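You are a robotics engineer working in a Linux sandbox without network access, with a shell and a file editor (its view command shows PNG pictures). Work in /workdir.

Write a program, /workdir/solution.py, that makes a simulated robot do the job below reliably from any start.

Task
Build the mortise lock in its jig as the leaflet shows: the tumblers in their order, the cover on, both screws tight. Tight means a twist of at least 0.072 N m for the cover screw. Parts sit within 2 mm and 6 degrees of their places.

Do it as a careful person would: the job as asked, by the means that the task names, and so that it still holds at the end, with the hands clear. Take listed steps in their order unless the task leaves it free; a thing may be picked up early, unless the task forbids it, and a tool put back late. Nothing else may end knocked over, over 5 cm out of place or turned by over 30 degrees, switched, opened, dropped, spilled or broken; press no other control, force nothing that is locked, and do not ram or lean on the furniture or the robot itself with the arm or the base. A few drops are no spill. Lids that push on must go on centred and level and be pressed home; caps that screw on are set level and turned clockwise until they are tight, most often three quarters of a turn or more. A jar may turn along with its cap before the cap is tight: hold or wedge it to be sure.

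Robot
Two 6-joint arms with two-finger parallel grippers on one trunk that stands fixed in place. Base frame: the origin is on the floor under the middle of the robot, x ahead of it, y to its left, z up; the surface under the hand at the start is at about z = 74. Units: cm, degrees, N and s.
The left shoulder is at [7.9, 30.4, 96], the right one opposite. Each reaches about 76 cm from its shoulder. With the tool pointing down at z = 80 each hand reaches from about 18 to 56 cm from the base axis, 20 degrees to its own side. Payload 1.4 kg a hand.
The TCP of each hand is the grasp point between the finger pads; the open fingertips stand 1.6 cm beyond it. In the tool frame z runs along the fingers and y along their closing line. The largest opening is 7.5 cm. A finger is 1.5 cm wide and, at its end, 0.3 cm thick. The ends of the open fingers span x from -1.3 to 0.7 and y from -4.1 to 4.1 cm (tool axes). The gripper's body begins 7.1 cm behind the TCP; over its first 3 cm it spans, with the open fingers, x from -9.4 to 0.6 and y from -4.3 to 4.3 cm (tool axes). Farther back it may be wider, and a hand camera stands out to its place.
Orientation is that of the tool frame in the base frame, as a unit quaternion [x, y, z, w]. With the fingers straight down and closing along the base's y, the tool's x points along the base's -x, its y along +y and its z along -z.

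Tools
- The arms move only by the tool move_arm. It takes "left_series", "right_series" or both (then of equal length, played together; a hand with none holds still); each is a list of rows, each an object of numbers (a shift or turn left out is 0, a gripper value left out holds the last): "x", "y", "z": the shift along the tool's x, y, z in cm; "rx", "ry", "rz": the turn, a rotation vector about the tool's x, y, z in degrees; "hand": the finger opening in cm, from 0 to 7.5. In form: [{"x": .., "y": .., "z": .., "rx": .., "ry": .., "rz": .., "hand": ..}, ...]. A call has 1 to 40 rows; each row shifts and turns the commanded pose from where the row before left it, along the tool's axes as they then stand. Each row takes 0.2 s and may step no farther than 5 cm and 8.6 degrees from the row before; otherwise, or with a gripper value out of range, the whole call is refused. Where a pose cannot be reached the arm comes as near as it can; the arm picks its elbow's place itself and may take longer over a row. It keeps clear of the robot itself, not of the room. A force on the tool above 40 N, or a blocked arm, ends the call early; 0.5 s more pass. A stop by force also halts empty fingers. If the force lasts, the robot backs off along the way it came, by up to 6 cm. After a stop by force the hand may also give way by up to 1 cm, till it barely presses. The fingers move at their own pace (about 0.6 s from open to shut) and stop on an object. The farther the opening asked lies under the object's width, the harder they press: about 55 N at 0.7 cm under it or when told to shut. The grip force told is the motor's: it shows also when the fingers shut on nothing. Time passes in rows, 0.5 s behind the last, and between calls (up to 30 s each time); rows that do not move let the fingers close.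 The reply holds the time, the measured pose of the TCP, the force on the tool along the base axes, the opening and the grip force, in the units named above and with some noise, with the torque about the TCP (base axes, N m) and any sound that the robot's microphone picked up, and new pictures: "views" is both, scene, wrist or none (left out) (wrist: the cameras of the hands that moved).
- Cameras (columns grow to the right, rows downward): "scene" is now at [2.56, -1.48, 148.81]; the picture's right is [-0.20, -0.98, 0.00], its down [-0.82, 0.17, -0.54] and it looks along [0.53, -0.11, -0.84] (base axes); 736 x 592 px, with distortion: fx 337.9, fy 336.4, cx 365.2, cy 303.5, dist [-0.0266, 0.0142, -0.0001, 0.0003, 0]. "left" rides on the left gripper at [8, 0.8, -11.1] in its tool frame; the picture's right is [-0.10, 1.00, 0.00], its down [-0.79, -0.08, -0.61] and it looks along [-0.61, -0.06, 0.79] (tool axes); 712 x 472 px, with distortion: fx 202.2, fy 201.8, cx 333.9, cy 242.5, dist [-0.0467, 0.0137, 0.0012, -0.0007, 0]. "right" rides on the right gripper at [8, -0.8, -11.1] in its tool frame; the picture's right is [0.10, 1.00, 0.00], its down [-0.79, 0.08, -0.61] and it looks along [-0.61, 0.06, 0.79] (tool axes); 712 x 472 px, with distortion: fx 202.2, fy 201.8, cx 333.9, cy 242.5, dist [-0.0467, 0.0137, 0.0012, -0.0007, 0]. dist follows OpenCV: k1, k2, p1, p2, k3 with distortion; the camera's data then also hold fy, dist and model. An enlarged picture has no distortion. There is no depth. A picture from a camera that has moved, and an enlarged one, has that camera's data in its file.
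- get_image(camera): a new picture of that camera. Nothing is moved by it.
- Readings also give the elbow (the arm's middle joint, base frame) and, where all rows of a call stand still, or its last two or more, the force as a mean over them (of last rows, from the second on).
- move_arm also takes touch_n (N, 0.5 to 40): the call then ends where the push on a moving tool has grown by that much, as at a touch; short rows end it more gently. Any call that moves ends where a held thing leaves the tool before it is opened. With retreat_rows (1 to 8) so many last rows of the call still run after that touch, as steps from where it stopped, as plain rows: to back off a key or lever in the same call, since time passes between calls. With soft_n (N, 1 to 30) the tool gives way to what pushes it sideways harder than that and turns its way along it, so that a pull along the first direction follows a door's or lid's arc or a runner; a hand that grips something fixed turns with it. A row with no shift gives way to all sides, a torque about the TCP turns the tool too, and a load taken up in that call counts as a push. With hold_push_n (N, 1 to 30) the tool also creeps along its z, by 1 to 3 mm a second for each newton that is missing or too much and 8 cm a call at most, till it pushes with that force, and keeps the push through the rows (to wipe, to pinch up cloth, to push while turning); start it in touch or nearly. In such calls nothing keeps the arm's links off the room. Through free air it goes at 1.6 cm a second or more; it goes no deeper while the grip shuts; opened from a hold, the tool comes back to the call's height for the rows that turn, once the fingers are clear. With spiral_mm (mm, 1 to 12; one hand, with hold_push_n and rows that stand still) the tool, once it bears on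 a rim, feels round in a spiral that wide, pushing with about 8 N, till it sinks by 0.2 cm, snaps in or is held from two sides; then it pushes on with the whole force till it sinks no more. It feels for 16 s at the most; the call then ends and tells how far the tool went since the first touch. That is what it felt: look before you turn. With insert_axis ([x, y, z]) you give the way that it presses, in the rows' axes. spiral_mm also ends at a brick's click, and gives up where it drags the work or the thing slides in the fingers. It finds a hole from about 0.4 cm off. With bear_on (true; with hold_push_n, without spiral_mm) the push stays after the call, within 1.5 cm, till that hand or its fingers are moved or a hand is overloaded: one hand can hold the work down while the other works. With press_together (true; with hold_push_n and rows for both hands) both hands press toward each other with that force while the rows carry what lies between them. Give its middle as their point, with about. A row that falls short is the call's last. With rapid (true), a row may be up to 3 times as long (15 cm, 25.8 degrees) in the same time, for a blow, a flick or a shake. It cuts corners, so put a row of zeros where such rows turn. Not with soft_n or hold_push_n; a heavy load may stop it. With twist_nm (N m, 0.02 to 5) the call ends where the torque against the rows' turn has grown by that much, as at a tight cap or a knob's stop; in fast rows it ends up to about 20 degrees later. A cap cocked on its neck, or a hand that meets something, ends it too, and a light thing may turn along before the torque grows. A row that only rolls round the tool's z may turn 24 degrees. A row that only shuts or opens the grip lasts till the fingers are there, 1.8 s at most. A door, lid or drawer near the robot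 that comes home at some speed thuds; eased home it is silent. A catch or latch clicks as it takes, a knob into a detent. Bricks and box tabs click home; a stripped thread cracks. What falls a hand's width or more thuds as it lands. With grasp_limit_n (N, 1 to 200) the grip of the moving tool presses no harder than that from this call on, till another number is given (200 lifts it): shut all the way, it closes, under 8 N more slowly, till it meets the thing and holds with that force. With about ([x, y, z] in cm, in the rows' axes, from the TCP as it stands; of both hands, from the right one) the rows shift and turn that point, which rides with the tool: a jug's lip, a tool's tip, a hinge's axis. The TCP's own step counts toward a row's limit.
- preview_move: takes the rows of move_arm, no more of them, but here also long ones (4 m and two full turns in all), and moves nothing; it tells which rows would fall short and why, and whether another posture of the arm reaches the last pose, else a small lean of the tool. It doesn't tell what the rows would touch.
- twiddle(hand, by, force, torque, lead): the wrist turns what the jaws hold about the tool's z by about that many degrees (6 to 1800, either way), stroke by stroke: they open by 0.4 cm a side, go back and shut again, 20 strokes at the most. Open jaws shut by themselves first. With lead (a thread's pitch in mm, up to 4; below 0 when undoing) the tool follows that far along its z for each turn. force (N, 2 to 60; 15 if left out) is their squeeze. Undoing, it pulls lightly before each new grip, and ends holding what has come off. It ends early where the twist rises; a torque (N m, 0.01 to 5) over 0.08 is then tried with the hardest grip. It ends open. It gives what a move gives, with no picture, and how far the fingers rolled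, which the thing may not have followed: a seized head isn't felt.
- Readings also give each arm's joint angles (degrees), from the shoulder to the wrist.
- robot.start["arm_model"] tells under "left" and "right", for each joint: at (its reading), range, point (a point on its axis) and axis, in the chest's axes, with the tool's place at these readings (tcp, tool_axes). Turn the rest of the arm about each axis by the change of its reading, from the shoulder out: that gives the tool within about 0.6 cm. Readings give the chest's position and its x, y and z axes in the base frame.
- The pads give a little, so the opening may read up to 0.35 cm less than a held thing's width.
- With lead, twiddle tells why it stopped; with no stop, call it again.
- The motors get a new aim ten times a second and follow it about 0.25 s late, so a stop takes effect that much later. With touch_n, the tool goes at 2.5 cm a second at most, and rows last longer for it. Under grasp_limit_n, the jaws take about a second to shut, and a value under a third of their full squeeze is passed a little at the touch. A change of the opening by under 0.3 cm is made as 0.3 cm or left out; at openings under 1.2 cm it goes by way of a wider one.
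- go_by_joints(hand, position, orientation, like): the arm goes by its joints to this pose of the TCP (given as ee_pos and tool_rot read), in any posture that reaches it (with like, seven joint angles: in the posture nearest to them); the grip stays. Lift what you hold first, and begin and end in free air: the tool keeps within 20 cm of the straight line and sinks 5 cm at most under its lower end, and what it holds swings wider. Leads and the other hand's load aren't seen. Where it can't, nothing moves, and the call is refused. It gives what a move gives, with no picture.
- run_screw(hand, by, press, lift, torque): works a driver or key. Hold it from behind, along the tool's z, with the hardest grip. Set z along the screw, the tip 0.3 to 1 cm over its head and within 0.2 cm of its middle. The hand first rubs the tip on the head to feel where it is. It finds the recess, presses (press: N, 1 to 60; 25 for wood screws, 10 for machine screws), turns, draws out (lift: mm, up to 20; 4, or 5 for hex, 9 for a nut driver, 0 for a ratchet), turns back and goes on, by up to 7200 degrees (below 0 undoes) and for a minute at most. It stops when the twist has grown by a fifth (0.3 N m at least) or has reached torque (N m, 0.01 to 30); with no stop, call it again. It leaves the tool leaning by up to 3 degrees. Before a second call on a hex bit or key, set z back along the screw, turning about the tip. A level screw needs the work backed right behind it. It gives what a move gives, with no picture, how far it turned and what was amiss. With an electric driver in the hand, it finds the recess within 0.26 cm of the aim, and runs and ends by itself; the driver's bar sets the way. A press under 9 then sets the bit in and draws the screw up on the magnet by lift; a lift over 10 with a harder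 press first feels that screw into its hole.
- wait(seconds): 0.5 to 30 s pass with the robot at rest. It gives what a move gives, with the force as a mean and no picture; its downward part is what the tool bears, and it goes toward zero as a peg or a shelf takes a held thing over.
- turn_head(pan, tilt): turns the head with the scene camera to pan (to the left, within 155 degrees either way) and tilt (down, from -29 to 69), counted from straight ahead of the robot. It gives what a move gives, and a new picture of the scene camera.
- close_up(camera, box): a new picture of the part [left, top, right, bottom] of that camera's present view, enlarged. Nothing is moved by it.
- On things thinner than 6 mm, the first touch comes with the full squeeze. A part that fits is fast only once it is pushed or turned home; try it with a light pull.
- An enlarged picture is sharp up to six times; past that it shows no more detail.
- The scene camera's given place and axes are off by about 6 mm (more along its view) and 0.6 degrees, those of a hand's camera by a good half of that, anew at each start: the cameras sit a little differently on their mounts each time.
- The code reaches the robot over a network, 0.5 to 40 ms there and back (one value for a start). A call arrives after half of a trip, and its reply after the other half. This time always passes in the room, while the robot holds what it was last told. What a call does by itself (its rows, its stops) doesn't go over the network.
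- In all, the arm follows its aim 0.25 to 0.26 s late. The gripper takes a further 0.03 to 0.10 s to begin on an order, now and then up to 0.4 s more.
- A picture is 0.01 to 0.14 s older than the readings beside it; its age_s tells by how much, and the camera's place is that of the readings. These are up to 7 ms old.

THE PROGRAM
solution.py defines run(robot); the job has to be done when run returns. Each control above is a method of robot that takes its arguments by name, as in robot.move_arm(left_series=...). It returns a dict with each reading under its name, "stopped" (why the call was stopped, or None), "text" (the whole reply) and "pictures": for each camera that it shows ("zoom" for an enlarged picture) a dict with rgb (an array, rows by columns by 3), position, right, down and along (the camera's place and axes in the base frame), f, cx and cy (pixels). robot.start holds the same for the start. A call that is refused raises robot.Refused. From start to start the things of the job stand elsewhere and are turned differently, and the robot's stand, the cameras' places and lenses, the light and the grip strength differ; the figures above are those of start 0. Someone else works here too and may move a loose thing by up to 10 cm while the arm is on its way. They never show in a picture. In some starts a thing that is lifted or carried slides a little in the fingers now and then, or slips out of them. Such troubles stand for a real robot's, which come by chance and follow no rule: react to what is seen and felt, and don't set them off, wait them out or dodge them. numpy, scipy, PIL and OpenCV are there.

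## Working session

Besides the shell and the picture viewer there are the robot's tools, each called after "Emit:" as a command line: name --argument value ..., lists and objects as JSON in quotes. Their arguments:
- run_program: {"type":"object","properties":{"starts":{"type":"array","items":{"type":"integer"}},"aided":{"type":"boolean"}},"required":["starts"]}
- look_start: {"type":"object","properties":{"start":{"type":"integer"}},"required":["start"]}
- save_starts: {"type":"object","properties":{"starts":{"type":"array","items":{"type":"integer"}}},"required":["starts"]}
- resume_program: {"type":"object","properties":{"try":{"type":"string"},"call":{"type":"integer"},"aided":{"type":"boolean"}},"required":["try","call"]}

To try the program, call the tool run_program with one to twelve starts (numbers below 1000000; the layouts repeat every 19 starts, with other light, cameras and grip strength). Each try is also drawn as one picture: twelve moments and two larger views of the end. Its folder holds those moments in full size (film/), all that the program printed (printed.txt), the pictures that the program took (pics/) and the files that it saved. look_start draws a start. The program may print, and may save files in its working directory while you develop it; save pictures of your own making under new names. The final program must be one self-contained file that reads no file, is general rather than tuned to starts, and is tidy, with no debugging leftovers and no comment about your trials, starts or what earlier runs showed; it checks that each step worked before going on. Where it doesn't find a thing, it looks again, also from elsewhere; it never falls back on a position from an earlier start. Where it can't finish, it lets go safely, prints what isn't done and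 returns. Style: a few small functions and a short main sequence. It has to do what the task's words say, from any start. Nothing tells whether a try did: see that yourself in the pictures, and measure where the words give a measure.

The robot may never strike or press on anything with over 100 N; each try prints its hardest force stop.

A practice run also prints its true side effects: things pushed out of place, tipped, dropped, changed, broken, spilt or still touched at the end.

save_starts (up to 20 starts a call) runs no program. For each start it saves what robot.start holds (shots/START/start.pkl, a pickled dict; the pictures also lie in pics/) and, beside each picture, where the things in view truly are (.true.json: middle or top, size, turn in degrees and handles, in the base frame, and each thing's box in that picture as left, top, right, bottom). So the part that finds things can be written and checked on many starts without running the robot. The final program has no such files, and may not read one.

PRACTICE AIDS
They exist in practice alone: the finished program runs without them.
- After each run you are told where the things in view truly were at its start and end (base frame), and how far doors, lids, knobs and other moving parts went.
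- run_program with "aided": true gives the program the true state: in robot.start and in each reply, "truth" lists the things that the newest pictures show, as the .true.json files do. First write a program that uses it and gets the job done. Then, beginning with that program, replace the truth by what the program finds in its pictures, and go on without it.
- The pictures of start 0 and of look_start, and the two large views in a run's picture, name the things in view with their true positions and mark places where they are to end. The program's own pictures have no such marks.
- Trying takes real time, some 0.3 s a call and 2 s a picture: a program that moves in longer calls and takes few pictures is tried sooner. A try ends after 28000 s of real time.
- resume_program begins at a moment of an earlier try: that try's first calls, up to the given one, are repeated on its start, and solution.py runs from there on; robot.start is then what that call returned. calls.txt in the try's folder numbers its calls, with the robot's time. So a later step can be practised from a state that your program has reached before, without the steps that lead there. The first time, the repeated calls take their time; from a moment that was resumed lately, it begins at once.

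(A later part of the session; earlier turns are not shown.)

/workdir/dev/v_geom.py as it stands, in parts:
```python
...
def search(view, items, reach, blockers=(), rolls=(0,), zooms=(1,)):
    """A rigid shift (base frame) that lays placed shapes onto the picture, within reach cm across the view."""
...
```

View /tmp/a.png

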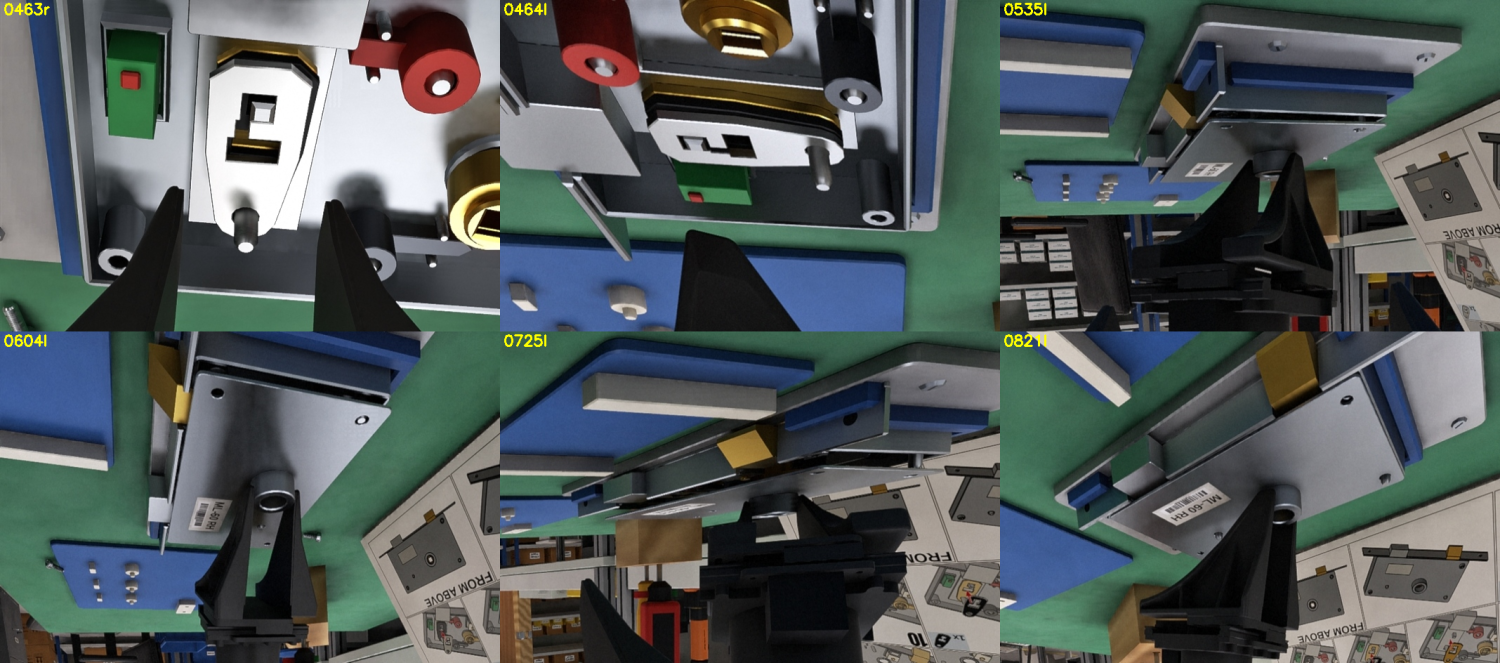

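```bash
cd /workdir/runs; for d in 04[89]_* 05[0-6]_*; do [ -f $d/log.txt ] || continue; n=$(sed -n '/===== cover/,/===== left screw/p' $d/log.txt | grep -c "seated"); [ $n -gt 0 ] || continue; echo "== $d"; sed -n '/===== cover/,/===== left screw/p' $d/log.txt | grep "seated [TF][a-z]*  \|grip 3.3" | sed 's/.*seated//; s/.*grip.*/ |letgo|/; s/ \+/ /g; s/False/F/; s/True/T/' | awk '{gsub(/[\[\]]/,""); if (NF>4) printf "%s(%s,%s,%s) ",$1,$2,$3,$4; else printf "%s ",$0}' | cut -c1-900; echo; done
```

```text
== 048_start57
 |letgo| 

== 048_start59
 |letgo| 

== 048_start61
 |letgo| 

== 048_start62
 |letgo| 

== 048_start63
 |letgo| 

== 048_start64
 |letgo| 

== 053_start79

== 054_start84
 |letgo| 

== 054_start85
 |letgo| 

== 054_start86
 |letgo| 

== 054_start87
 |letgo| 

== 054_start98
 |letgo| 

== 056_start116
F(-16.57,-5.24,-1.21) F(-2.,49.88,-3.) T(-0.05,-0.07,-0.02)  |letgo| T(-0.01,-0.12,-0.02) 

== 056_start118
F(-15.32,5.89,-1.02) F(-11.13,3.78,-0.97) T(0.03,-0.04,0.02)  |letgo| T(0.12,-0.1,-0.06) 

== 056_start119
F(-13.69,1.27,-1.32) F(0.18,-0.1,0.56) F(0.16,0.02,0.56) F(0.17,-0.,0.57) F(0.19,0.01,0.56) F(0.07,-0.36,0.3) F(0.17,-0.05,0.54) F(0.11,0.,0.59) F(-0.,-0.1,0.35) F(-0.03,0.03,0.36) F(0.04,-0.19,0.33) F(0.06,-0.01,0.61) F(0.03,-0.14,0.35) F(0.,-0.01,0.37) F(0.01,-0.01,0.37) F(0.,0.04,0.37) F(-0.02,0.,0.57) F(0.09,0.03,0.6) F(0.15,0.02,0.56) F(0.19,-0.16,0.56) F(0.14,0.,0.6) F(0.03,-0.05,0.35) F(-0.01,0.14,0.38) F(0.02,-0.11,0.35) F(0.01,-0.05,0.34) F(-0.02,0.09,0.37) F(-14.07,1.66,-1.25) F(0.01,-0.,0.33) F(0.02,0.01,0.34) F(0.04,-0.02,0.31) F(0.04,-0.03,0.31) F(0.03,-0.01,0.31) F(0.03,-0.02,0.3) F(0.04,-0.01,0.31) F(0.04,-0.03,0.3) F(0.03,-0.01,0.31) F(0.03,-0.01,0.31) F(-0.05,0.14,0.57) F(0.06,0.12,0.54) F(0.15,0.16,0.57) F(0.16,0.13,0.55) F(0.14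,0.05,0.54) F(0.03,-0.07,0.31) F(0.02,0.02,0.33) F(0.03,-0.01,0.32) F(0.01,0.02,0.33) F(0.03,-0.02,0.31) F(0.02,0.01,0.33) F(0.06,-0.02,0.31) F(

== 056_start126
F(-13.77,-7.88,-1.52) F(0.24,0.01,0.58) F(0.28,-0.11,0.54) F(0.28,-0.08,0.55) F(0.26,0.07,0.58) F(0.27,-0.02,0.59) T(0.08,-0.18,-0.) T(0.01,-0.05,0.06)  |letgo| T(-0.05,0.16,0.15) 

== 056_start127
F(-15.8,3.24,-1.21) T(0.04,0.04,0.05)  |letgo| T(0.03,0.1,0.09) 

== 056_start128
F(-13.8,0.34,-1.21) F(0.1,0.01,0.65) F(-0.,0.02,0.73) F(0.01,0.02,0.72) F(0.1,-0.01,0.68) F(-0.01,0.03,0.74) F(0.03,0.,0.65) F(0.05,-0.02,0.61) F(-0.04,-0.,0.65) F(0.04,-0.04,0.61) F(0.,-0.03,0.63) F(0.15,0.01,0.68) F(0.13,0.02,0.68) F(0.04,0.05,0.73) F(0.07,0.03,0.71) F(0.05,0.05,0.71) T(0.01,0.05,0.09)  |letgo| T(0.03,-0.02,0.06) 

== 056_start129
F(-12.51,2.,-1.28) F(-12.87,1.66,-1.3) T(-0.02,-0.01,0.05)  |letgo| T(-0.02,0.03,-0.01) 
```

```bash
cd /workdir/runs; for d in 048_* 05[34]_*; do [ -f $d/log.txt ] || continue; echo "== $d"; sed -n '/===== cover/,/===== left screw/p' $d/log.txt | grep "seated [TF]\|grip 3.3" | sed 's/.*seated//; s/.*grip.*/ |letgo|/; s/ \+/ /g; s/False/F/; s/True/T/' | awk '{gsub(/[\[\]]/,""); if (NF>4) printf "%s(%s,%s,%s) ",$1,$2,$3,$4; else printf "%s ",$0}' | cut -c1-900; echo; done; cd ../dev; F="^left_\|^right_\|^right j\|^chest\|^head\| lock 0\|guesses\|noted\|BLOCKED"; ./lg 056_start119 "$F" | sed -n '/===== follower/,/===== cam/p' | cut -c1-200;  ./lg 056_start128 xxx | sed -n '/===== cover/,/===== left screw/p' | cut -c1-200 | head -70
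```

```text
== 048_start57
F(0.27,-0.,0.56) F(0.1,-0.07,0.35) T(0.03,0.09,0.05)  |letgo| T(-0.01,0.18,0.07) 

== 048_start59
F(0.56,-0.44,0.56) F(0.15,-0.33,1.08) F(0.33,-0.31,0.54) F(0.18,-0.52,0.48) T(0.05,-0.05,-0.11)  |letgo| T(0.16,-0.09,-0.06) 

== 048_start61
T(-0.04,0.01,0.12)  |letgo| T(0.01,-0.01,0.07) 

== 048_start62
F(0.12,-0.07,0.3) F(0.32,0.02,0.5) F(0.37,-0.14,0.45) T(-0.,0.02,-0.05)  |letgo| T(0.01,0.07,0.05) 

== 048_start63
F(-0.04,-0.2,0.55) T(0.01,-0.13,0.12)  |letgo| T(0.02,-0.19,0.05) 

== 048_start64
F(0.4,0.17,0.42) T(0.02,-0.08,-0.04)  |letgo| T(-0.,0.01,0.01) 

== 053_start77

== 053_start79
F(-17.3,-7.7,-1.43) 

== 054_start84
F(-19.29,-8.05,-1.84) F(0.06,0.06,0.34) F(0.08,0.06,0.35) T(-0.1,0.01,-0.01)  |letgo| T(0.02,0.28,0.1) 

== 054_start85
F(12.44,49.69,-2.17) F(12.41,49.62,-2.58) T(0.,-0.06,0.06)  |letgo| T(0.01,-0.03,0.1) 

== 054_start86
F(-15.12,-5.14,-1.41) T(-0.02,-0.02,0.11)  |letgo| T(-0.,-0.04,0.08) 

== 054_start87
F(-15.93,1.94,-0.77) T(0.03,0.02,-0.04)  |letgo| T(0.02,-0.1,0.04) 

== 054_start96

== 054_start98
F(-17.43,-7.48,-1.39) T(0.04,-0.06,0.05)  |letgo| T(0.05,0.07,-0.05) 

209 ===== follower
209 choose_move follower left w 2.27 pick h66 t42 place h-73 t42 e63
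211 refine 0211l q .83 [.03 .06 -.04 -.26 .04 -.05]
211 seated False [ 7.16 38.83 -.61 .67 -1.62 139.79]
211 spot follower True [58.99 31.38 75.19] yaw 141 down [-.02 .02 -1. ]
211 choose_move follower left w 2.27 pick h66 t43 place h-73 t42 e63
218 settle -10,-13,-35 12,-1,32 -13,4,2 4,13,3 10,8,-6 8,-24,1
219 at grasp [.05 .05 -.01]
220 grip 0 2.19 26.5
222 refine 0222l q .80 [.09 .19 -.02 .22 .28 -1.26]
225 post_observer h30 t14 [-4. -21. 23.] own [-4. 14. 5.]
227 refine 0226l,0227r q .75 [-.08 .33 .09 .69 .29 .47]
230 settle 13,-4,75 1,6,13 17,-18,34
232 refine 0231l,0232r q .77 [-.01 -. . .04 -.12 -.08]
232 settle 
235 refine 0234l,0235r q .81 [-. .02 .04 1.31 .31 -.04]
235 seated False [.09 -.09 .59 .87 .12 .2 ]
238 refine 0237l,0238r q .81 [-.01 .01 .04 1.56 .51 .15]
238 seated False [.08 -.09 .58 1.02 .33 .14]
241 refine 0240l,0241r q .80 [-. .02 .07 3.01 .99 -.14]
241 seated False [.07 -.07 .56 1.68 1.14 -.32]
244 refine 0243l,0244r q .78 [.03 -.03 .18 7.55 1.5 -.71]
244 seated False [.08 -.16 .38 6.51 1.33 -1.04]
247 refine 0246l,0247r q .78 [.09 .08 .13 7.56 2.22 -.91]
247 seated True [.05 .01 .26 6.92 1.45 -.92]
247 seated True c [.05 .01 .26 6.92 1.45 -.92]
249 grip 2.79 2.78 .0
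252 refine 0251l,0252r q .58 [.07 -.15 -. -1.51 3.06 -1.44]
252 seated True [.07 -.15 -. -1.51 3.06 -1.44]
252 ===== cam
504 ===== cover
504 choose_move cover right w 2.68 pick h60 t24 place h60 t24 e77
507 guesses ['1.43', '1.09', '1.04', '0.81', '0.71']
507 refine 0507r q .87 [-. -.01 .02 -.06 .15 .03]
507 seated False [-13.8 .34 -1.21 .12 .38 .93]
507 noted False [-13.81 .3 -1.21 .11 .38 .93]
507 spot cover True [37.05 -10.14 76.24] yaw 1 down [.01 -. -1. ]
507 choose_move cover right w 2.68 pick h61 t24 place h60 t24 e77
512 settle -1,-25,5 -4,-13,-10 2,-12,-6 -2,0,12
513 at grasp [.03 -.01 -.03]
514 grip 0 2.74 56.1
516 refine 0516r q .86 [.05 -.08 .03 -.02 -.37 -.43]
518 post_observer h10 t44 [-26. 12. 13.] own [-5. -9. 9.]
519 lock 0519l q .77 [-.15 -.28 -.15 .07 .1 .06]
519 refine 0519l q .79 [-.01 -.12 -.03 -.08 .02 .3 ]
523 settle 28,4,70 28,-5,41 1,3,11 20,14,51
524 lock 0524l q .79 [-.02 .05 -.03 .02 .09 .09]
524 refine 0524l q .80 [-.09 -.03 -.19 3.32 -1.85 -.73]
526 settle 2,-2,29 14,4,44
528 lock 0528l q .80 [-.06 .07 -.04 .01 .07 .05]
528 refine 0528l q .80 [.03 .05 .1 .3 -.45 -.06]
528 seated False [.1 .01 .65 .24 -.45 .13]
530 lock 0530l q .81 [-.1 .06 -.04 -.04 .07 -.02]
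530 refine 0530l q .81 [-.01 -.14 .08 .28 -.09 .02]
530 seated False [-. .02 .73 .28 -.16 .3 ]
532 lock 0532l q .80 [-.04 .03 -.04 -. -.1 -.04]
532 refine 0532l q .80 [.02 -.02 . .21 -.11 -.07]
532 seated False [.01 .02 .72 .31 -.12 .14]
534 lock 0534l q .80 [-.02 .03 -.04 .05 -.08 -.01]
534 refine 0534l q .80 [.04 .15 -.06 -.03 -.09 -.04]
534 seated False [.1 -.01 .68 .23 -.09 -.03]
536 lock 0536l q .81 [-.06 .06 -.02 .02 -.02 -.02]
536 refine 0536l q .79 [-.03 -.12 .08 .28 -.04 -.08]
536 seated False [-.01 .03 .74 .33 .15 .02]
539 settle 42,12,64 17,4,55
540 lock 0540l q .77 [-.02 .04 -.06 .08 .03 -.05]
540 refine 0540l q .79 [-.04 .11 -.23 -.62 .08 -.5 ]
548 settle 9,2,10 13,-8,4 -6,-10,22 22,11,57 23,7,40 14,11,29 6,0,38 1,-0,21
550 lock 0550l q .79 [-.03 .02 -.08 .04 .04 .08]
550 refine 0550l q .80 [.03 .02 .1 .16 .14 .66]
550 seated False [.03 . .65 -.09 .34 .81]
552 lock 0552l q .80 [-.03 .05 -.07 .05 .03 .1 ]
552 refine 0552l q .80 [.01 .03 .02 -.4 .07 .07]
552 seated False [.05 -.02 .61 -.37 .2 .91]
554 lock 0554l q .80 [-.05 .06 -.05 .07 .07 .12]
554 refine 0554l q .80 [-.02 -.16 .01 -.05 .31 .13]
554 seated False [-.04 -. .65 -.31 .29 1.17]
556 lock 0556l q .79 [-.07 .07 -.03 .01 -.05 .03]
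556 refine 0556l q .80 [-. .09 .02 -.22 -.17 -.07]
556 seated False [.04 -.04 .61 -.62 -.15 .88]
558 lock 0558l q .80 [-.03 .05 -.04 .01 -.02 .03]
558 refine 0558l q .81 [-.01 .04 .04 -.15 -.02 -.14]
558 seated False [. -.03 .63 -.63 .01 .95]
560 settle 25,10,47
561 lock 0561l q .78 [-.01 .04 -.05 -.01 -.05 .02]
561 refine 0561l q .79 [-.04 .01 -.14 -.18 .1 -.29]
566 settle 24,5,67 14,22,46 21,1,33 12,-3,23 13,4,22
568 lock 0568l q .80 [-.1 .03 -.02 -.01 -.14 -.06]
568 refine 0568l q .81 [.01 -. .1 .21 -.14 .28]
568 seated False [.15 .01 .68 .15 -.48 .35]
570 lock 0570l q .80 [-.06 .02 -.02 .02 -.12 -.02]
570 refine 0570l q .81 [.03 -.01 .04 .06 -.04 .14]
570 seated False [.13 .02 .68 .21 -.52 .48]
572 lock 0572l q .80 [-.06 .03 -.02 -.01 -.13 -.06]
572 refine 0572l q .81 [.02 -.12 .03 .09 .13 -.04]
572 seated False [.04 .05 .73 .3 -.4 .45]
574 lock 0574l q .79 [-.05 .02 -.03 .08 -.1 .02]
574 refine 0574l q .80 [.05 -. -.01 . -.1 -.14]
574 seated False [.07 .03 .71 .33 -.36 .44]
576 lock 0576l q .79 [-.03 .06 -.06 .02 -.12 -.01]
```

```bash
cd /workdir/dev; cat > seq.sh <<'EOF'
#!/bin/bash
# seq.sh from to runs...
a=$1; b=$2; shift; shift
cd /workdir/runs
for d in $(ls -d $@); do [ -f $d/log.txt ] || continue; echo -n "$d: "; sed -n "/===== $a/,/===== $b/p" $d/log.txt | python3 -c "
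import sys,re
out=[];q=''
for l in sys.stdin:
    m=re.search(r'refine \S+ q (\S+)',l)
    if m: q=m.group(1)
    m=re.search(r'seated (\w)\w+ +\[(.*)\]',l)
    if m:
        v=[float(x) for x in m.group(2).split()]
        if abs(v[0])+abs(v[1])<4: out.append('%s(%.0f,%.0f,%.0f|%.0f,%.0f,%.0f)'%(m.group(1),*[100*x for x in v[:3]],*v[3:])+('q'+q[1:] if out and out[-1]=='/' else ''))
    m=re.search(r'grip (\S+)',l)
    if m and float(m.group(1))>0 and out: out.append('/')
    if 'Setback' in l: out.append('!')
print(' '.join(out)[:int('${W:-700}')])"; done
EOF
chmod +x seq.sh; ./seq.sh follower cam '048_*' '05[346]_*'; ./seq.sh latch spring '048_*' '05[346]_*' | sed 's/:.*\//:/'
```

```text
048_start57: F(8,-7,38|7,3,0) F(6,-1,52|3,2,-0) F(25,-28,25|6,3,-1) F(-1,-2,26|-0,0,0) F(8,1,57|2,1,0) F(8,1,57|1,1,0) ! / T(-2,-2,9|0,-0,0)q.81 / T(-2,-2,9|-1,-0,0)q.80
048_start59: F(5,-11,36|7,2,1) T(4,-1,7|0,-0,1) / T(3,-3,8|0,0,1)q.85
048_start61: T(1,-5,8|-0,0,0) / T(1,-5,7|-0,-0,-0)q.83
048_start62: T(1,-5,8|-0,0,0) / T(1,-6,7|-1,0,0)q.85
048_start63: F(5,-9,36|7,1,1) F(7,-11,36|7,2,0) T(3,-4,8|0,-0,0) / T(2,-4,8|-0,-1,0)q.81
048_start64: F(4,-6,55|2,0,1) F(7,-11,58|1,0,1) F(5,-5,54|2,1,1) F(12,-13,60|0,-0,0) T(6,-1,8|-0,-0,-0) / T(-0,-0,7|-0,0,0)q.77
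053_start77: 
053_start79: F(8,-9,56|1,0,0) F(7,-8,56|1,0,0) F(6,-8,39|6,4,0) F(5,-63,57|-0,7,0) T(-0,10,4|1,-0,1) / T(3,-2,8|-0,-0,1)q.82
054_start84: T(1,-4,10|0,0,0) / T(-1,-6,8|0,0,0)q.83
054_start85: T(-4,-6,22|4,-2,-0) / T(-2,-2,8|0,-1,0)q.82
054_start86: F(6,0,55|3,-0,-0) F(-9,-8,36|7,-3,3) T(-12,-9,32|6,-4,3) T(-10,-8,35|6,-4,0) / F(-5,-10,37|7,-2,-0)q.65 F(11,-9,37|7,-2,-7) ! F(10,-9,36|7,-2,-7) T(6,3,9|0,-0,0) / T(6,1,8|-0,-0,-0)q.81
054_start87: F(6,-7,37|7,3,1) F(9,-12,36|7,4,-0) F(9,-34,38|7,5,-0) F(12,-8,38|7,4,-2) F(13,3,56|1,0,0) F(15,4,37|1,-1,-0) F(15,-12,50|-1,-1,-0) F(17,-14,49|-1,-1,-0) T(2,-4,16|0,-1,2) / T(3,-2,7|-1,-1,1)q.78
054_start96: 
054_start98: ! F(1,-14,45|-6,-4,3) F(14,-17,64|-1,-1,0) F(15,-17,65|-1,-1,-0) F(16,-17,64|-1,-1,-0) T(-3,0,8|-0,-1,0) / T(-2,-2,8|-0,-1,0)q.80
056_start105: ! ! ! / ! / ! ! / / T(1,-2,8|0,-0,0)q.82 / T(4,0,6|-0,-1,1)q.82
056_start116: T(-2,-4,9|0,0,0) / T(-2,-3,7|-0,-0,0)q.80
056_start118: T(-2,-4,8|0,-0,0) / T(0,-5,6|-1,-1,0)q.84
056_start119: F(9,-9,59|1,0,0) F(8,-9,58|1,0,0) F(7,-7,56|2,1,-0) F(8,-16,38|7,1,-1) T(5,1,26|7,1,-1) / T(7,-15,-0|-2,3,-1)q.58
056_start126: T(1,-2,7|-0,0,0) / T(2,-6,7|-1,-0,0)q.85
056_start127: F(10,3,55|1,-0,0) T(5,1,8|-0,0,-0) / T(3,2,7|0,-1,1)q.85
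056_start128: F(13,-4,59|1,0,0) F(10,-5,57|1,0,0) F(7,-8,56|2,1,-0) F(5,-8,48|4,2,0) F(6,-9,43|5,3,1) F(27,-3,59|-1,-0,1) F(35,-9,64|0,-1,0) F(19,-32,64|0,-0,0) F(24,-43,65|-0,-1,0) F(23,-43,65|-1,-1,0) T(2,4,10|2,0,-0) / T(3,-4,9|-0,-0,-0)q.82
056_start129: T(2,-6,8|0,-0,0) / T(-4,-3,7|-0,-0,1)q.83
048_start57: T(-11,-1,7|0,0,0)q.85
048_start59: T(-16,2,6|0,0,0)q.85
048_start61: T(-15,4,5|1,0,-0)q.85
048_start62: T(-15,-4,6|-0,0,0)q.86
048_start63: T(-16,2,4|0,-0,0)q.87
048_start64: T(-16,4,6|1,0,0)q.82
053_start77: 
053_start79: T(-3,-3,7|0,0,0)q.84
054_start84: T(-9,-1,6|-0,0,0)q.88
054_start85: T(-7,-2,5|0,0,0)q.84
054_start86: T(-9,-4,6|-0,0,0)q.83
054_start87: T(0,-4,6|-0,0,0)q.84
054_start96: 
054_start98: T(-7,0,6|-0,0,1)q.84
056_start105: T(-4,-0,5|0,0,1)q.85
056_start116: T(-4,-4,5|0,0,0)q.86
056_start118: T(-3,-5,5|0,0,0)q.85
056_start119: T(-4,1,5|-0,0,0)q.85
056_start126: T(-3,-3,6|1,0,0)q.86
056_start127: T(-5,-4,6|-0,0,-0)q.86
056_start128: T(6,-4,6|0,0,0)q.82
056_start129: T(5,-0,7|-0,0,0)q.86
```

```bash
cd /workdir/dev; export W=420; for p in "switch:motor" "motor:latch" "latch:spring" "spring:follower"; do echo "#### $p"; ./seq.sh "${p%%:*}" "${p##*:}" '05[346]_*' | cut -c5-; done
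```

```text
#### switch:motor
start77: ! ! ! !
start79: T(-3,-5,10|-1,-0,-1) / T(-2,-3,11|-0,0,0)q.85
start84: T(-2,3,14|-2,-0,1) / T(-1,0,12|-1,0,1)q.86
start85: T(-4,-5,11|-0,0,-0) / T(-3,2,12|-0,0,-0)q.84
start86: F(3,0,45|0,0,0) T(-4,-1,12|-0,0,-1) / T(-4,-4,11|-2,0,-1)q.83
start87: F(14,16,59|1,-0,1) T(-5,-8,11|-0,0,-0) / T(-2,-5,9|0,0,-0)q.87
start96: ! ! ! ! ! ! ! ! !
start98: T(-5,1,14|1,-1,0) / T(-4,-2,11|-0,0,-1)q.85
start105: ! F(3,-19,13|55,-0,-0) F(4,-20,10|57,-1,-0) / / / F(2,1,55|0,-0,1)q.71 F(2,3,51|0,1,1) F(-3,6,49|-1,-0,1) F(-4,6,48|-1,-1,1) F(-3,6,49|-1,-0,1) F(3,3,51|-0,0,0) F(-1,5,49|0,-0,0) F(-1,5,50|0,-0,1) F(-1,6,50|0,-0,1) F(-2,6,50|0,0,1) F(-2,6,50|-0,0,1) F(-2,5,49|-0,-0,1) F(-1,5,49|-0,-0,1) F(-2,5,49|0,-0,1) F(-1,5,49|-0,-0,1) F(1,4,50|-0,0,0) F(-1,5,50|-0,-0,0) F(-1,5,49|0,-0,1) F(-1,6,50|1,0,1) F(-1,6,50|1,0,0) F(-1,5,
start116: T(1,-2,13|-1,1,-1) / T(1,-4,11|-1,0,-1)q.83
start118: F(6,21,59|2,0,-0) F(6,21,60|1,0,0) F(6,21,60|1,0,-0) F(5,21,60|1,-0,-0) T(-7,-6,10|-0,1,-0) / T(-5,-4,9|0,0,-0)q.86
start119: T(-2,-2,11|-0,-0,-1) / T(-1,-1,11|0,0,-1)q.84
start126: T(-4,-3,13|1,2,1) / T(-4,-5,10|0,0,0)q.85
start127: T(-2,1,30|0,1,-0) / T(0,1,11|-1,0,0)q.84
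start128: T(-5,-5,8|1,0,0) / T(-5,-6,9|-0,0,0)q.86
start129: T(-5,-4,11|1,1,0) / T(-2,-4,10|0,-0,-0)q.83
#### motor:latch
start77: 
start79: F(-3,1,27|1,-0,0) F(-1,0,27|1,-0,0) F(1,-1,28|1,-1,0) F(2,-0,27|0,0,0) F(-3,4,29|-1,-0,0) F(2,1,28|0,-0,0) F(2,-1,28|-1,-0,-0) F(3,-1,27|0,-0,-0) F(-4,5,27|0,-0,1) F(-0,1,27|1,-0,1) F(0,1,26|1,-0,0) F(1,1,26|0,-0,0) F(-3,-0,28|-0,-1,0) F(-2,-1,28|0,-1,-0) F(4,-1,27|-0,-0,0) F(4,-0,27|-0,-0,0) ! / T(4,-0,12|1,-2,1)q.78 / T(4,-2,11|0,-1,-0)q.82
start84: T(-3,-2,11|-2,-0,-1) / T(2,1,9|0,-0,-0)q.82
start85: T(-7,-4,14|0,-0,0) / T(-5,-2,12|0,0,2)q.80
start86: F(-1,-2,40|-1,0,0) F(7,-1,40|-0,-1,0) F(7,-1,40|0,-0,0) F(7,-1,39|1,0,0) F(10,5,52|1,-1,-0) F(6,3,41|1,-1,-0) F(6,3,41|0,-0,-0) F(6,4,41|1,-0,-0) F(-3,-0,41|-0,0,-0) F(6,3,42|-0,-1,-0) F(6,3,41|0,-0,0) F(7,3,41|0,-0,0) F(-1,3,42|1,0,0) F(-0,2,41|1,0,0) F(7,0,40|0,-1,0) F(7,0,41|-0,-0,-0) ! / F(4,5,50|-1,-1,-0)q.72 T(-5,-5,17|0,0,0) / T(3,0,12|0,-1,0)q.83
start87: T(-2,5,12|2,-0,1) / T(-1,4,9|0,-1,0)q.81
start96: 
start98: T(-5,-5,28|-0,-0,-0) / T(-2,-4,10|1,-0,0)q.79
start105: F(30,4,60|0,-1,0) F(44,5,62|0,-1,0) F(45,5,61|0,-1,0) F(49,8,61|0,-1,0) F(47,15,60|0,-2,0) F(5,1,46|1,-1,0) T(2,4,14|-0,0,0) / T(0,3,11|-0,-1,-0)q.84
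start116: T(4,0,14|-1,-0,-0) / T(2,-3,12|-0,-0,1)q.83
start118: T(2,-5,13|0,-0,0) / T(2,-3,10|0,-1,0)q.82
start119: T(-2,3,23|1,0,-0) / T(-1,-0,9|-0,-1,-2)q.82
start126: T(-0,-2,10|0,0,0) / T(0,-4,7|-0,-1,0)q.83
start127: T(-3,-3,11|0,-0,0) / T(-2,-2,10|-0,-0,0)q.82
start128: T(-4,-3,25|-1,0,-0) / T(1,3,9|-0,-0,-0)q.79
start129: T(-2,-1,11|1,0,-0) / T(-1,-4,9|-0,-1,0)q.84
#### latch:spring
start77: 
start79: T(-16,3,9|0,-0,0) T(-4,-3,7|1,0,0) / T(-3,-3,7|0,0,0)q.84
start84: T(-17,-5,6|-0,0,0) T(-16,-4,6|-0,0,0) T(-9,-2,6|-0,0,0) / T(-9,-1,6|-0,0,0)q.88
start85: T(-15,2,7|-0,0,0) T(-9,-2,7|-0,0,0) / T(-7,-2,5|0,0,0)q.84
start86: T(-15,-4,7|-0,0,0) T(-9,-4,7|-0,0,0) / T(-9,-4,6|-0,0,0)q.83
start87: T(-16,3,7|-0,0,0) T(-1,-3,8|-0,0,0) / T(0,-4,6|-0,0,0)q.84
start96: 
start98: T(-16,-5,10|-0,0,-0) T(-9,-4,10|0,0,-0) / T(-7,0,6|-0,0,1)q.84
start105: T(-14,-3,7|-0,0,0) T(-5,-3,7|-0,0,1) / T(-4,-0,5|0,0,1)q.85
start116: T(-15,-4,6|-0,0,-0) T(-7,-3,7|-0,0,0) / T(-4,-4,5|0,0,0)q.86
start118: ! T(-16,3,5|0,0,0) T(-2,-4,5|0,0,0) / T(-3,-5,5|0,0,0)q.85
start119: T(-15,-4,5|-0,0,0) T(-4,1,5|-0,0,0) / T(-4,1,5|-0,0,0)q.85
start126: T(-15,3,6|0,0,0) T(-4,-5,8|-0,0,0) / T(-3,-3,6|1,0,0)q.86
start127: T(-12,1,7|0,0,0) / T(-5,-4,6|-0,0,-0)q.86
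start128: T(-16,4,14|1,-0,0) T(-16,3,14|1,-0,0) F(37,1,15|0,-1,0) F(37,1,15|0,-1,0) F(37,1,15|0,-1,0) T(-16,4,15|0,0,0) T(-15,3,15|0,0,0) T(6,-2,15|-0,-0,0) / T(6,-4,6|0,0,0)q.82
start129: T(-17,6,7|0,0,0) T(-15,3,7|0,0,-0) T(14,-3,7|0,-0,0) T(14,-3,8|0,-0,0) T(14,-3,9|0,-0,0) / T(5,-0,7|-0,0,0)q.86
#### spring:follower
start77: 
start79: ! T(-8,8,-8|-0,2,0) / T(4,10,-7|-0,3,-1)q.81
start84: F(-23,17,89|0,3,3) F(-0,-6,92|1,3,-1) F(-11,-14,77|1,-1,-1) F(15,-15,72|0,1,1) F(-16,-5,82|-0,-1,0) F(-14,-8,77|1,-1,-0) F(-15,-9,81|0,-1,0) F(-16,-11,81|0,-1,0) F(-21,-39,86|0,-0,-0) F(-21,-36,83|1,-1,-0) F(-20,-38,78|1,-1,-0) F(7,-36,86|-0,-2,1) F(12,2,68|-0,0,1) F(15,-0,75|-0,-2,0) F(26,-3,69|0,-0,2) F(34,-11,22|0,-11,3) ! / / ! F(2,9,51|0,-0,0) F(-22,7,53|1,1,-1) F(6,2,48|1,-1,1) F(7,-2,43|1,-0,-0) F(-11,-10,93|-
start85: F(-23,-40,33|-2,1,3) F(-11,-46,29|-2,-1,2) T(-7,-45,20|-1,-1,0) T(-6,-47,20|-2,-1,2) / T(-7,7,-29|0,-1,2)q.78
start86: T(-32,-8,-3|-1,-0,0) T(-1,-12,0|0,2,-1) / T(3,-13,-23|-0,-1,0)q.82
start87: F(-22,11,42|0,0,-0) F(16,-7,32|0,-3,0) F(7,-6,41|0,-1,0) F(7,-4,46|0,-2,1) F(-21,-4,45|-0,-2,0) F(4,-14,38|0,-0,-0) F(30,-16,26|-0,1,-0) T(28,-19,17|-0,-1,-0) / T(-5,-8,-4|-0,-0,1)q.79
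start96: 
start98: T(-32,11,5|1,2,0) T(-28,10,2|1,-3,0) T(-26,7,-2|0,-4,1) / T(1,-9,-37|-0,-1,0)q.74
start105: F(-53,2,-29|0,-7,-1) ! ! / T(-27,4,4|-0,-2,1)q.80 / T(4,11,-16|-0,1,-1)q.76
start116: ! / T(0,26,24|2,0,1)q.71 / T(-2,4,-12|0,1,-3)q.70
start118: T(-19,12,-9|1,3,-1) / T(-1,-11,-13|0,2,-1)q.77
start119: T(-25,-11,-10|-0,1,-1) / T(-2,2,-21|0,2,-0)q.73
start126: ! F(-47,10,146|-1,30,-81) F(-21,15,182|-9,26,-72) / ! F(-50,15,40|-16,12,55) ! F(48,-3,-44|-8,12,-0) F(10,1,88|3,1,-3) F(-106,215,123|-6,-90,-5) F(-69,85,132|5,7,-86) F(-34,97,78|3,5,-87) / ! F(-21,6,1|-17,-0,1) ! T(-24,10,-9|6,3,1)
start127: ! / ! / T(-26,-21,18|0,3,2)q.77 T(25,-14,16|-0,-1,0) / T(-3,12,-16|0,0,1)q.76
start128: T(-5,-11,10|0,-2,-1) / T(-2,-9,-9|0,1,3)q.83
start129: T(-17,13,-16|0,1,2) / T(-4,12,-11|0,2,-2)q.77
```

```bash
cd /workdir/dev; export W=420; for p in "cam:rocker" "rocker:deadbolt" "deadbolt:brass" "brass:black" "black:steel" "steel:cover"; do echo "#### $p"; ./seq.sh "${p%%:*}" "${p##*:}" '05[46]_*' | cut -c5-; done
```

```text
#### cam:rocker
start84: T(-1,4,11|-0,0,1) / T(-1,-1,8|-0,-0,1)q.89
start85: T(3,2,10|1,-0,-0) / T(3,1,8|-1,0,1)q.84
start86: T(-2,1,6|0,1,1) / T(-0,-1,6|0,0,0)q.82
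start87: T(-2,3,5|0,0,0) / T(0,-1,5|-0,0,4)q.88
start96: 
start98: T(-2,-2,9|0,1,0) / T(-4,-0,8|-1,-0,-0)q.88
start105: T(0,1,8|0,0,1) / T(4,-2,6|-0,0,0)q.87
start116: T(-4,4,10|0,1,0) / T(-2,0,7|-0,0,0)q.87
start118: F(29,-27,168|0,-2,0) F(32,-23,172|0,-2,1) F(33,-13,171|-0,-0,0) F(39,-12,171|0,-0,0) F(40,-12,171|1,-2,0) ! T(0,1,8|-0,0,-1)
start119: T(-2,-4,9|-0,1,-0) / T(-5,-0,6|-0,0,-1)q.87
start126: T(-1,-1,7|-0,-0,0) / T(-5,-1,7|-0,0,0)q.90
start127: T(-2,-3,8|0,1,0) / T(-1,-1,5|-0,0,1)q.88
start128: T(-0,2,8|0,1,0) / T(4,3,6|-0,1,1)q.81
start129: T(0,1,8|-0,-0,0) / T(3,-1,9|-0,0,1)q.88
#### rocker:deadbolt
start84: T(-4,-2,8|0,1,0) / T(-3,-1,7|0,1,0)q.81
start85: T(-2,0,7|0,1,1) / T(0,-1,6|-0,-1,0)q.81
start86: T(-2,-1,8|0,-0,1) / T(4,2,6|0,-0,1)q.79
start87: T(4,-2,8|0,-0,0) / T(5,2,6|0,-1,-0)q.84
start96: 
start98: T(-2,-3,7|-0,-0,0) / T(-1,-3,7|0,-1,0)q.83
start105: T(-2,2,7|0,0,1) / T(-0,1,5|0,-0,1)q.82
start116: T(-1,-2,3|-0,0,0) / T(2,0,6|1,0,0)q.81
start118: T(-2,-2,8|0,1,-0) / T(1,-4,7|0,-1,-1)q.83
start119: T(-3,-1,7|0,0,0) / T(-1,-1,6|0,0,0)q.81
start126: T(-2,-0,7|0,-0,0) / T(-1,-1,6|1,0,-0)q.82
start127: T(-1,-1,6|0,1,0) / T(0,-0,5|0,-0,0)q.85
start128: T(-5,-3,7|0,-0,1) / T(-0,0,6|0,0,0)q.82
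start129: T(-1,1,9|0,0,0) / T(0,-0,7|1,-0,0)q.81
#### deadbolt:brass
start84: F(-29,-0,11|0,0,0) T(0,5,10|-0,0,0) / T(0,5,7|0,-0,0)q.82
start85: F(-28,-2,8|0,0,1) T(6,-2,10|0,-0,0) / T(7,3,5|0,-0,0)q.83
start86: T(-19,-2,11|1,0,-0) T(-1,-2,9|0,-0,-0) / T(-1,-0,6|-1,-0,0)q.83
start87: F(-27,-2,11|1,0,0) T(8,1,8|0,-0,0) / T(8,2,6|-1,-0,0)q.82
start96: 
start98: T(8,-8,1|0,-0,0) / T(7,-7,1|-0,-0,-0)q.81
start105: F(-31,-4,6|-0,0,0) T(-9,2,6|-0,0,0) / T(-12,3,8|-1,0,0)q.84
start116: F(-38,-2,8|0,0,0) T(7,-2,11|-0,-0,0) / T(6,-1,7|-1,0,1)q.84
start118: F(-23,-4,8|0,-0,-0) T(9,3,8|0,-0,-0) / T(7,2,5|-1,-0,-0)q.81
start119: F(-35,-2,8|-0,0,-0) T(-0,3,9|-0,-0,-0) / T(-0,3,5|-1,-0,0)q.83
start126: F(-30,-4,6|0,-0,0) T(-5,1,8|0,-0,0) / T(6,2,6|0,-0,0)q.83
start127: F(-31,-5,135|0,1,0) F(-31,-5,135|0,1,0) F(-27,-4,134|0,1,0) T(11,2,6|-0,-0,-0) / T(9,2,4|-1,-0,-0)q.83
start128: T(5,-1,8|-1,0,1) / T(8,0,6|0,-0,1)q.79
start129: F(-29,-4,8|0,-0,0) T(-4,2,7|0,-0,-0) / T(-3,3,6|-0,-0,0)q.84
#### brass:black
start84: T(-4,-0,38|0,0,-0) / T(-3,0,5|-0,0,-1)q.89
start85: T(-3,-3,38|0,1,-0) / T(-5,-0,7|-1,1,-0)q.88
start86: T(-4,-2,24|0,0,0) / T(-1,-2,5|-1,0,0)q.86
start87: T(-5,-6,28|1,1,0) / T(-5,-6,6|-0,0,0)q.87
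start96: 
start98: T(-3,-2,37|-0,1,0) / T(-3,-1,5|-1,0,0)q.87
start105: ! ! / ! F(67,168,5|-16,1,6) F(67,169,-3|-17,1,7) ! F(66,168,4|-16,1,6) F(68,169,-3|-17,1,7) ! F(66,168,5|-15,1,6) F(67,170,-3|-17,1,7) ! F(66,167,3|-14,1,6) F(67,170,-3|-17,1,7) ! F(66,168,5|-13,1,6) F(68,169,-4|-17,1,7) ! F(66,168,4|-13,1,6) F(66,169,-3|-17,1,7) !
start116: T(-5,-4,24|1,-0,1) / T(4,-4,9|1,1,1)q.80
start118: T(-4,-0,36|1,-0,-0) / T(-5,-3,5|-1,0,0)q.89
start119: T(-3,-4,21|0,0,0) / T(-2,-6,6|-1,0,0)q.88
start126: T(-5,-2,46|1,0,-0) / T(-6,0,6|-0,0,-0)q.88
start127: T(-2,-1,53|1,0,0) / T(-2,-1,5|-1,0,-0)q.87
start128: T(-2,-3,24|-0,1,-0) / T(-2,-3,4|-1,0,0)q.87
start129: T(-6,-3,25|0,0,-0) / T(-5,-2,7|-0,0,0)q.89
#### black:steel
start84: T(-4,-1,18|0,0,-0) / T(2,1,6|-0,0,-1)q.86
start85: T(-4,-3,5|-1,0,0) / T(-9,-9,4|-0,-2,2)q.66
start86: T(-4,-2,60|-0,-0,0) / T(-5,-6,6|-1,0,1)q.84
start87: T(-4,-5,19|-0,0,0) / T(-2,-5,6|-1,0,1)q.85
start96: 
start98: T(-4,-3,28|0,1,-0) / T(-3,-0,5|-1,0,-0)q.86
start105: 
start116: T(3,-2,24|1,0,0) / T(-0,-5,5|1,0,1)q.78
start118: T(-4,-4,14|-0,0,0) / T(-5,-5,6|-1,0,0)q.86
start119: T(-3,-2,9|0,0,-0) / T(1,-2,6|-1,0,0)q.86
start126: T(-2,-2,20|-1,0,0) / T(-5,-4,6|-1,0,1)q.84
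start127: T(-2,-4,20|-0,0,1) / T(-4,-5,6|-1,0,1)q.86
start128: T(-2,-4,23|-0,0,0) / T(-2,-6,4|-1,0,2)q.85
start129: T(-3,-3,16|0,1,-0) / T(-1,3,5|-1,0,-0)q.82
#### steel:cover
start84: T(-5,1,40|-0,0,-0) / T(-3,-1,6|-0,0,-1)q.87
start85: T(-4,-3,33|0,0,-0) / T(-5,5,7|-0,0,-1)q.90
start86: T(-3,-3,40|0,0,0) / T(-5,0,6|-1,0,0)q.86
start87: T(-2,-5,24|0,0,0) / T(-3,-7,7|-0,-0,0)q.87
start96: 
start98: ! ! / T(-2,-5,28|-0,0,-0)q.82 / T(-2,-9,6|-1,0,1)q.85
start105: 
start116: T(-4,-6,11|1,1,1) / T(-3,-6,9|-0,0,1)q.76
start118: T(-3,-4,31|0,0,-0) / T(-4,-4,7|-0,0,0)q.89
start119: T(-3,-4,35|0,-0,0) / T(-4,-7,6|-1,0,1)q.88
start126: T(-5,-4,43|0,0,0) / T(-5,-3,7|-0,0,1)q.89
start127: F(-2,-4,59|0,0,0) F(-1,-3,59|0,0,0) F(-0,-2,58|0,0,0) F(4,1,58|0,0,0) F(4,1,58|-0,0,0) F(-2,-3,57|0,0,0) F(-3,-3,57|-0,0,0) F(5,0,58|-0,0,0) F(5,1,57|-1,-0,0) F(-1,-1,56|-1,0,0) F(-2,-4,59|0,0,0) F(-2,-4,59|0,0,0) F(-1,-4,59|0,0,0) F(4,1,57|-0,0,0) F(5,0,56|-0,-0,0) F(-2,-4,59|0,0,0) F(-1,-3,58|0,0,0) F(-1,-2,59|0,0,0) F(4,1,59|-0,-0,0) F(4,1,58|-0,-0,0) F(-3,-2,58|0,0,0) F(-3,-2,58|-0,0,0) F(-3,-2,58|-0,0,0) F(4,-0,
start128: T(-5,-5,35|0,1,0) / T(-3,-3,6|-1,0,0)q.85
start129: T(-1,-3,18|0,3,-0) / T(-1,-6,6|-1,0,1)q.88
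```

```bash
cd /workdir/dev; F="^left_\|^right_\|^right j\|^chest\|^head\| lock 0\|guesses\|noted\|BLOCKED\|refine"; ./lg 056_start105 "$F" | sed -n '/===== switch/,/===== motor/p' | cut -c1-170 | awk '/seated False/{n++; if(n>3 && n%9) next} !/seated False/{if($0!~/settle/) n=0} {print}' | head -120
```

```text
48 ===== switch
48 choose_move switch right w 2.0 pick h-9 t-25 place h-40 t52 e147
50 seated False [-22.32 -28.54 -.98 .47 -5.38 -96.21]
50 spot switch True [31.97 -40.67 74.79] yaw -97 down [-.05 -.07 -1. ]
50 choose_move switch right w 1.0 pick h-97 t27 place h-1 t24 e76
52 seated False [-22.05 -28.46 -.97 -.59 -.84 -96.24]
52 spot switch True [32.24 -40.58 74.8 ] yaw -97 down [-.02 -. -1. ]
59 settle 21,-13,4 15,-13,24 -16,1,-6 14,-4,-3 -8,7,-9 16,-13,6
60 at grasp [-.14 .05 .05]
61 grip 0 .9 30.4
65 post_observer h-49 t60 [-5. 29. 14.] own [-12. -. 9.]
69 settle 47,17,75 14,-1,36
73 STOPPED move_arm stopped in row 4 (right hand): the held thing left the tool; the commanded pose is now the measured one
73 follow:692 < settle:744 < settle:2041 < try_entry:1601 < <genexpr>:1650 < put_in:1650 < deliver:1859 < shift_part:1876 < fit_part:1891 < persist:1912 Setback('the righ
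74 grip 0 .0 38.7
75 post_observer h-49 t60 [-6. 28. 14.] own [-13. -. 13.]
77 seated False [.03 -.19 .13 55.29 -.5 -.08]
77 spot switch True [54.32 -12.32 75.9 ] yaw -1 down [. -.82 -.57]
77 choose_move switch right w 2.0 pick h89 t19 place h-20 t19 e107
79 post_observer h-69 t45 [-10. 27. 27.] own [ 1. -12. 13.]
81 seated False [.04 -.2 .1 57.38 -.67 -.1 ]
81 spot switch True [54.32 -12.33 75.87] yaw -1 down [-. -.84 -.54]
81 choose_move switch right w 2.0 pick h89 t9 place h-20 t9 e93
86 settle 10,-7,13 -13,-13,-3 10,8,9 3,-5,-12
87 at grasp [.05 .05 .14]
88 grip 0 1.91 28.9
95 grip 2.91 2.9 .0
96 choose_move switch right w 2.0 pick h-20 t-14 place h-160 t-14 e113
98 seated False [-18.92 -44.67 -.76 76.92 55.19 52.55]
98 spot switch True [35.37 -56.79 75.01] yaw 67 down [.04 -1. . ]
98 choose_move switch right w 2.0 pick h-20 t30 place h80 t30 e72
100 seated False [-18.96 -44.82 -1.07 58.5 -86.81 -81.61]
100 spot switch True [35.32 -56.95 74.7 ] yaw -110 down [-.02 -1. .04]
100 choose_move switch right w 2.0 pick h-21 t39 place h-159 t-40 e117
102 settle 5,6,-2
103 at grasp [-.08 .13 .17]
104 grip 0 1.91 28.0
111 grip 2.91 2.9 .0
112 choose_move switch right w 1.0 pick h-69 t-1 place h-140 t0 e87
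114 seated False [-18.5 -41.66 -.71 -.05 .97 110.23]
114 spot switch True [35.78 -53.79 75.06] yaw 110 down [.01 -.01 -1. ]
114 choose_move switch right w 1.0 pick h-70 t1 place h-140 t0 e87
116 settle -5,3,-3
117 at grasp [-.02 -.02 .16]
118 grip 0 .92 30.3
125 grip 1.92 1.91 .0
126 choose_move switch right w 1.0 pick h40 t24 place h-1 t24 e77
128 seated False [-15.75 -44.66 -.73 -1.02 .85 40.52]
128 spot switch True [38.54 -56.79 75.04] yaw 40 down [.02 .01 -1. ]
128 choose_move switch right w 1.0 pick h40 t23 place h-1 t24 e77
132 settle -9,-10,26 -22,5,-7 2,6,-5
133 at grasp [-.19 .07 -.04]
134 grip 0 .9 29.9
138 post_observer h-70 t45 [-9. 27. 14.] own [-12. -. 8.]
143 settle 43,7,55 41,5,32 20,-0,35
148 settle 31,20,54 19,11,39 11,2,46
151 seated False [.02 .01 .55 .46 -.25 .64]
154 seated False [.02 .03 .51 .5 .51 .89]
157 seated False [-.03 .06 .49 -.69 -.44 .67]
166 settle 43,13,78 5,-4,32
171 settle 20,3,60 25,-6,53 19,6,38
183 seated False [-.01 .06 .5 .22 -.05 .51]
189 settle 34,9,77 4,9,41
195 settle 21,1,42 20,9,36 30,13,73 14,10,32
213 settle 42,8,75 11,-1,39
216 settle 19,12,46
225 seated False [-.01 .05 .49 .36 -.31 .54]
234 settle 29,-14,61 26,6,48
238 settle 22,1,33 12,9,30
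254 put_in:1652 < deliver:1859 < shift_part:1876 < fit_part:1891 < persist:1912 Setback('the switch does not go in')
255 grip 0 .9 29.2
260 grip 1.9 1.91 .2
261 choose_move switch right w 1.0 pick h-80 t24 place h-1 t24 e77
263 seated False [-18.47 -12.05 -.75 -.48 -.13 -82.43]
263 spot switch True [35.82 -24.18 75.02] yaw -83 down [-.01 . -1. ]
263 choose_move switch right w 1.0 pick h-83 t24 place h-1 t24 e77
270 settle 8,-31,10 10,-9,3 -8,-15,-14 -1,11,9 -17,-5,-5 4,1,3
271 at grasp [.15 -.05 .07]
272 grip 0 .9 31.1
277 post_observer h-69 t45 [-9. 27. 14.] own [-12. -. 9.]
285 settle 61,-13,35 41,-6,62 -5,-12,16 40,5,51 24,14,62 13,-1,19
288 settle 9,7,24
291 seated False [-.02 .03 .47 .83 -2.57 .41]
294 seated False [-.01 .04 .5 -.03 -.63 .44]
297 seated False [-.01 .05 .5 -.33 -.33 .37]
309 settle 46,5,75 27,8,62 -2,10,46 28,12,30 16,8,32
315 settle -2,-5,21 18,8,57 17,13,25 20,9,47
327 seated False [-.01 .05 .5 .83 -.12 .3 ]
333 settle 16,9,83 13,4,46
337 settle 6,2,42 9,10,35
356 settle 18,-1,73 35,2,64 14,-5,32
359 settle 11,5,44
368 seated False [-.01 .05 .5 .32 .14 .55]
377 settle 10,12,81 12,-5,52
387 settle 22,11,46 4,10,9 26,24,51 10,-5,29 17,0,29 -0,12,28 18,-10,18 2,8,48
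403 put_in:1652 < deliver:1859 < shift_part:1876 < fit_part:1891 < persist:1912 Setback('the switch does not go in')
404 grip 0 .9 31.7
409 grip 1.9 1.91 .0
410 choose_move switch right w 1.0 pick h100 t24 place h-1 t24 e77
412 seated False [-18.28 -11.94 -.81 -.34 -.18 96.74]
412 spot switch True [36.01 -24.06 74.96] yaw 96 down [. .01 -1. ]
412 choose_move switch right w 1.0 pick h96 t24 place h-1 t24 e77
415 settle -15,-12,-18 -1,-7,12
416 at grasp [.3 .05 .01]
417 grip 0 .92 30.0
422 post_observer h-69 t60 [-9. 27. 14.] own [-12. -. 8.]
427 settle 47,-16,68 17,6,61 6,4,19
436 settle 47,-0,61 -5,-4,11 21,12,66 21,0,45 28,18,59 -6,-10,26 16,6,31
439 seated False [-.02 .04 .48 .48 -1.41 .87]
442 seated False [-. .06 .49 .36 -.14 .72]
445 seated False [-.01 .06 .49 .42 .06 .76]
456 settle 41,0,73 14,-18,46 32,4,41 9,18,54
459 settle 18,4,47
471 seated False [.2 .04 .62 -. -.56 .42]
479 settle 51,8,76 15,-1,56 -3,23,40 25,-2,46
489 settle 8,-12,41 -8,-1,11 28,16,41 6,12,19 27,5,49 3,-6,13 27,11,56 16,10,31
510 settle 28,-0,58 20,-7,70 33,35,62 26,-1,33 8,-8,32
520 settle 29,-8,51 5,13,21 22,9,57 16,15,29 15,17,37 4,14,39 -4,3,18 -5,-5,23
529 seated False [. .05 .49 .15 -.02 .27]
538 settle 19,-7,71 11,-1,32
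```

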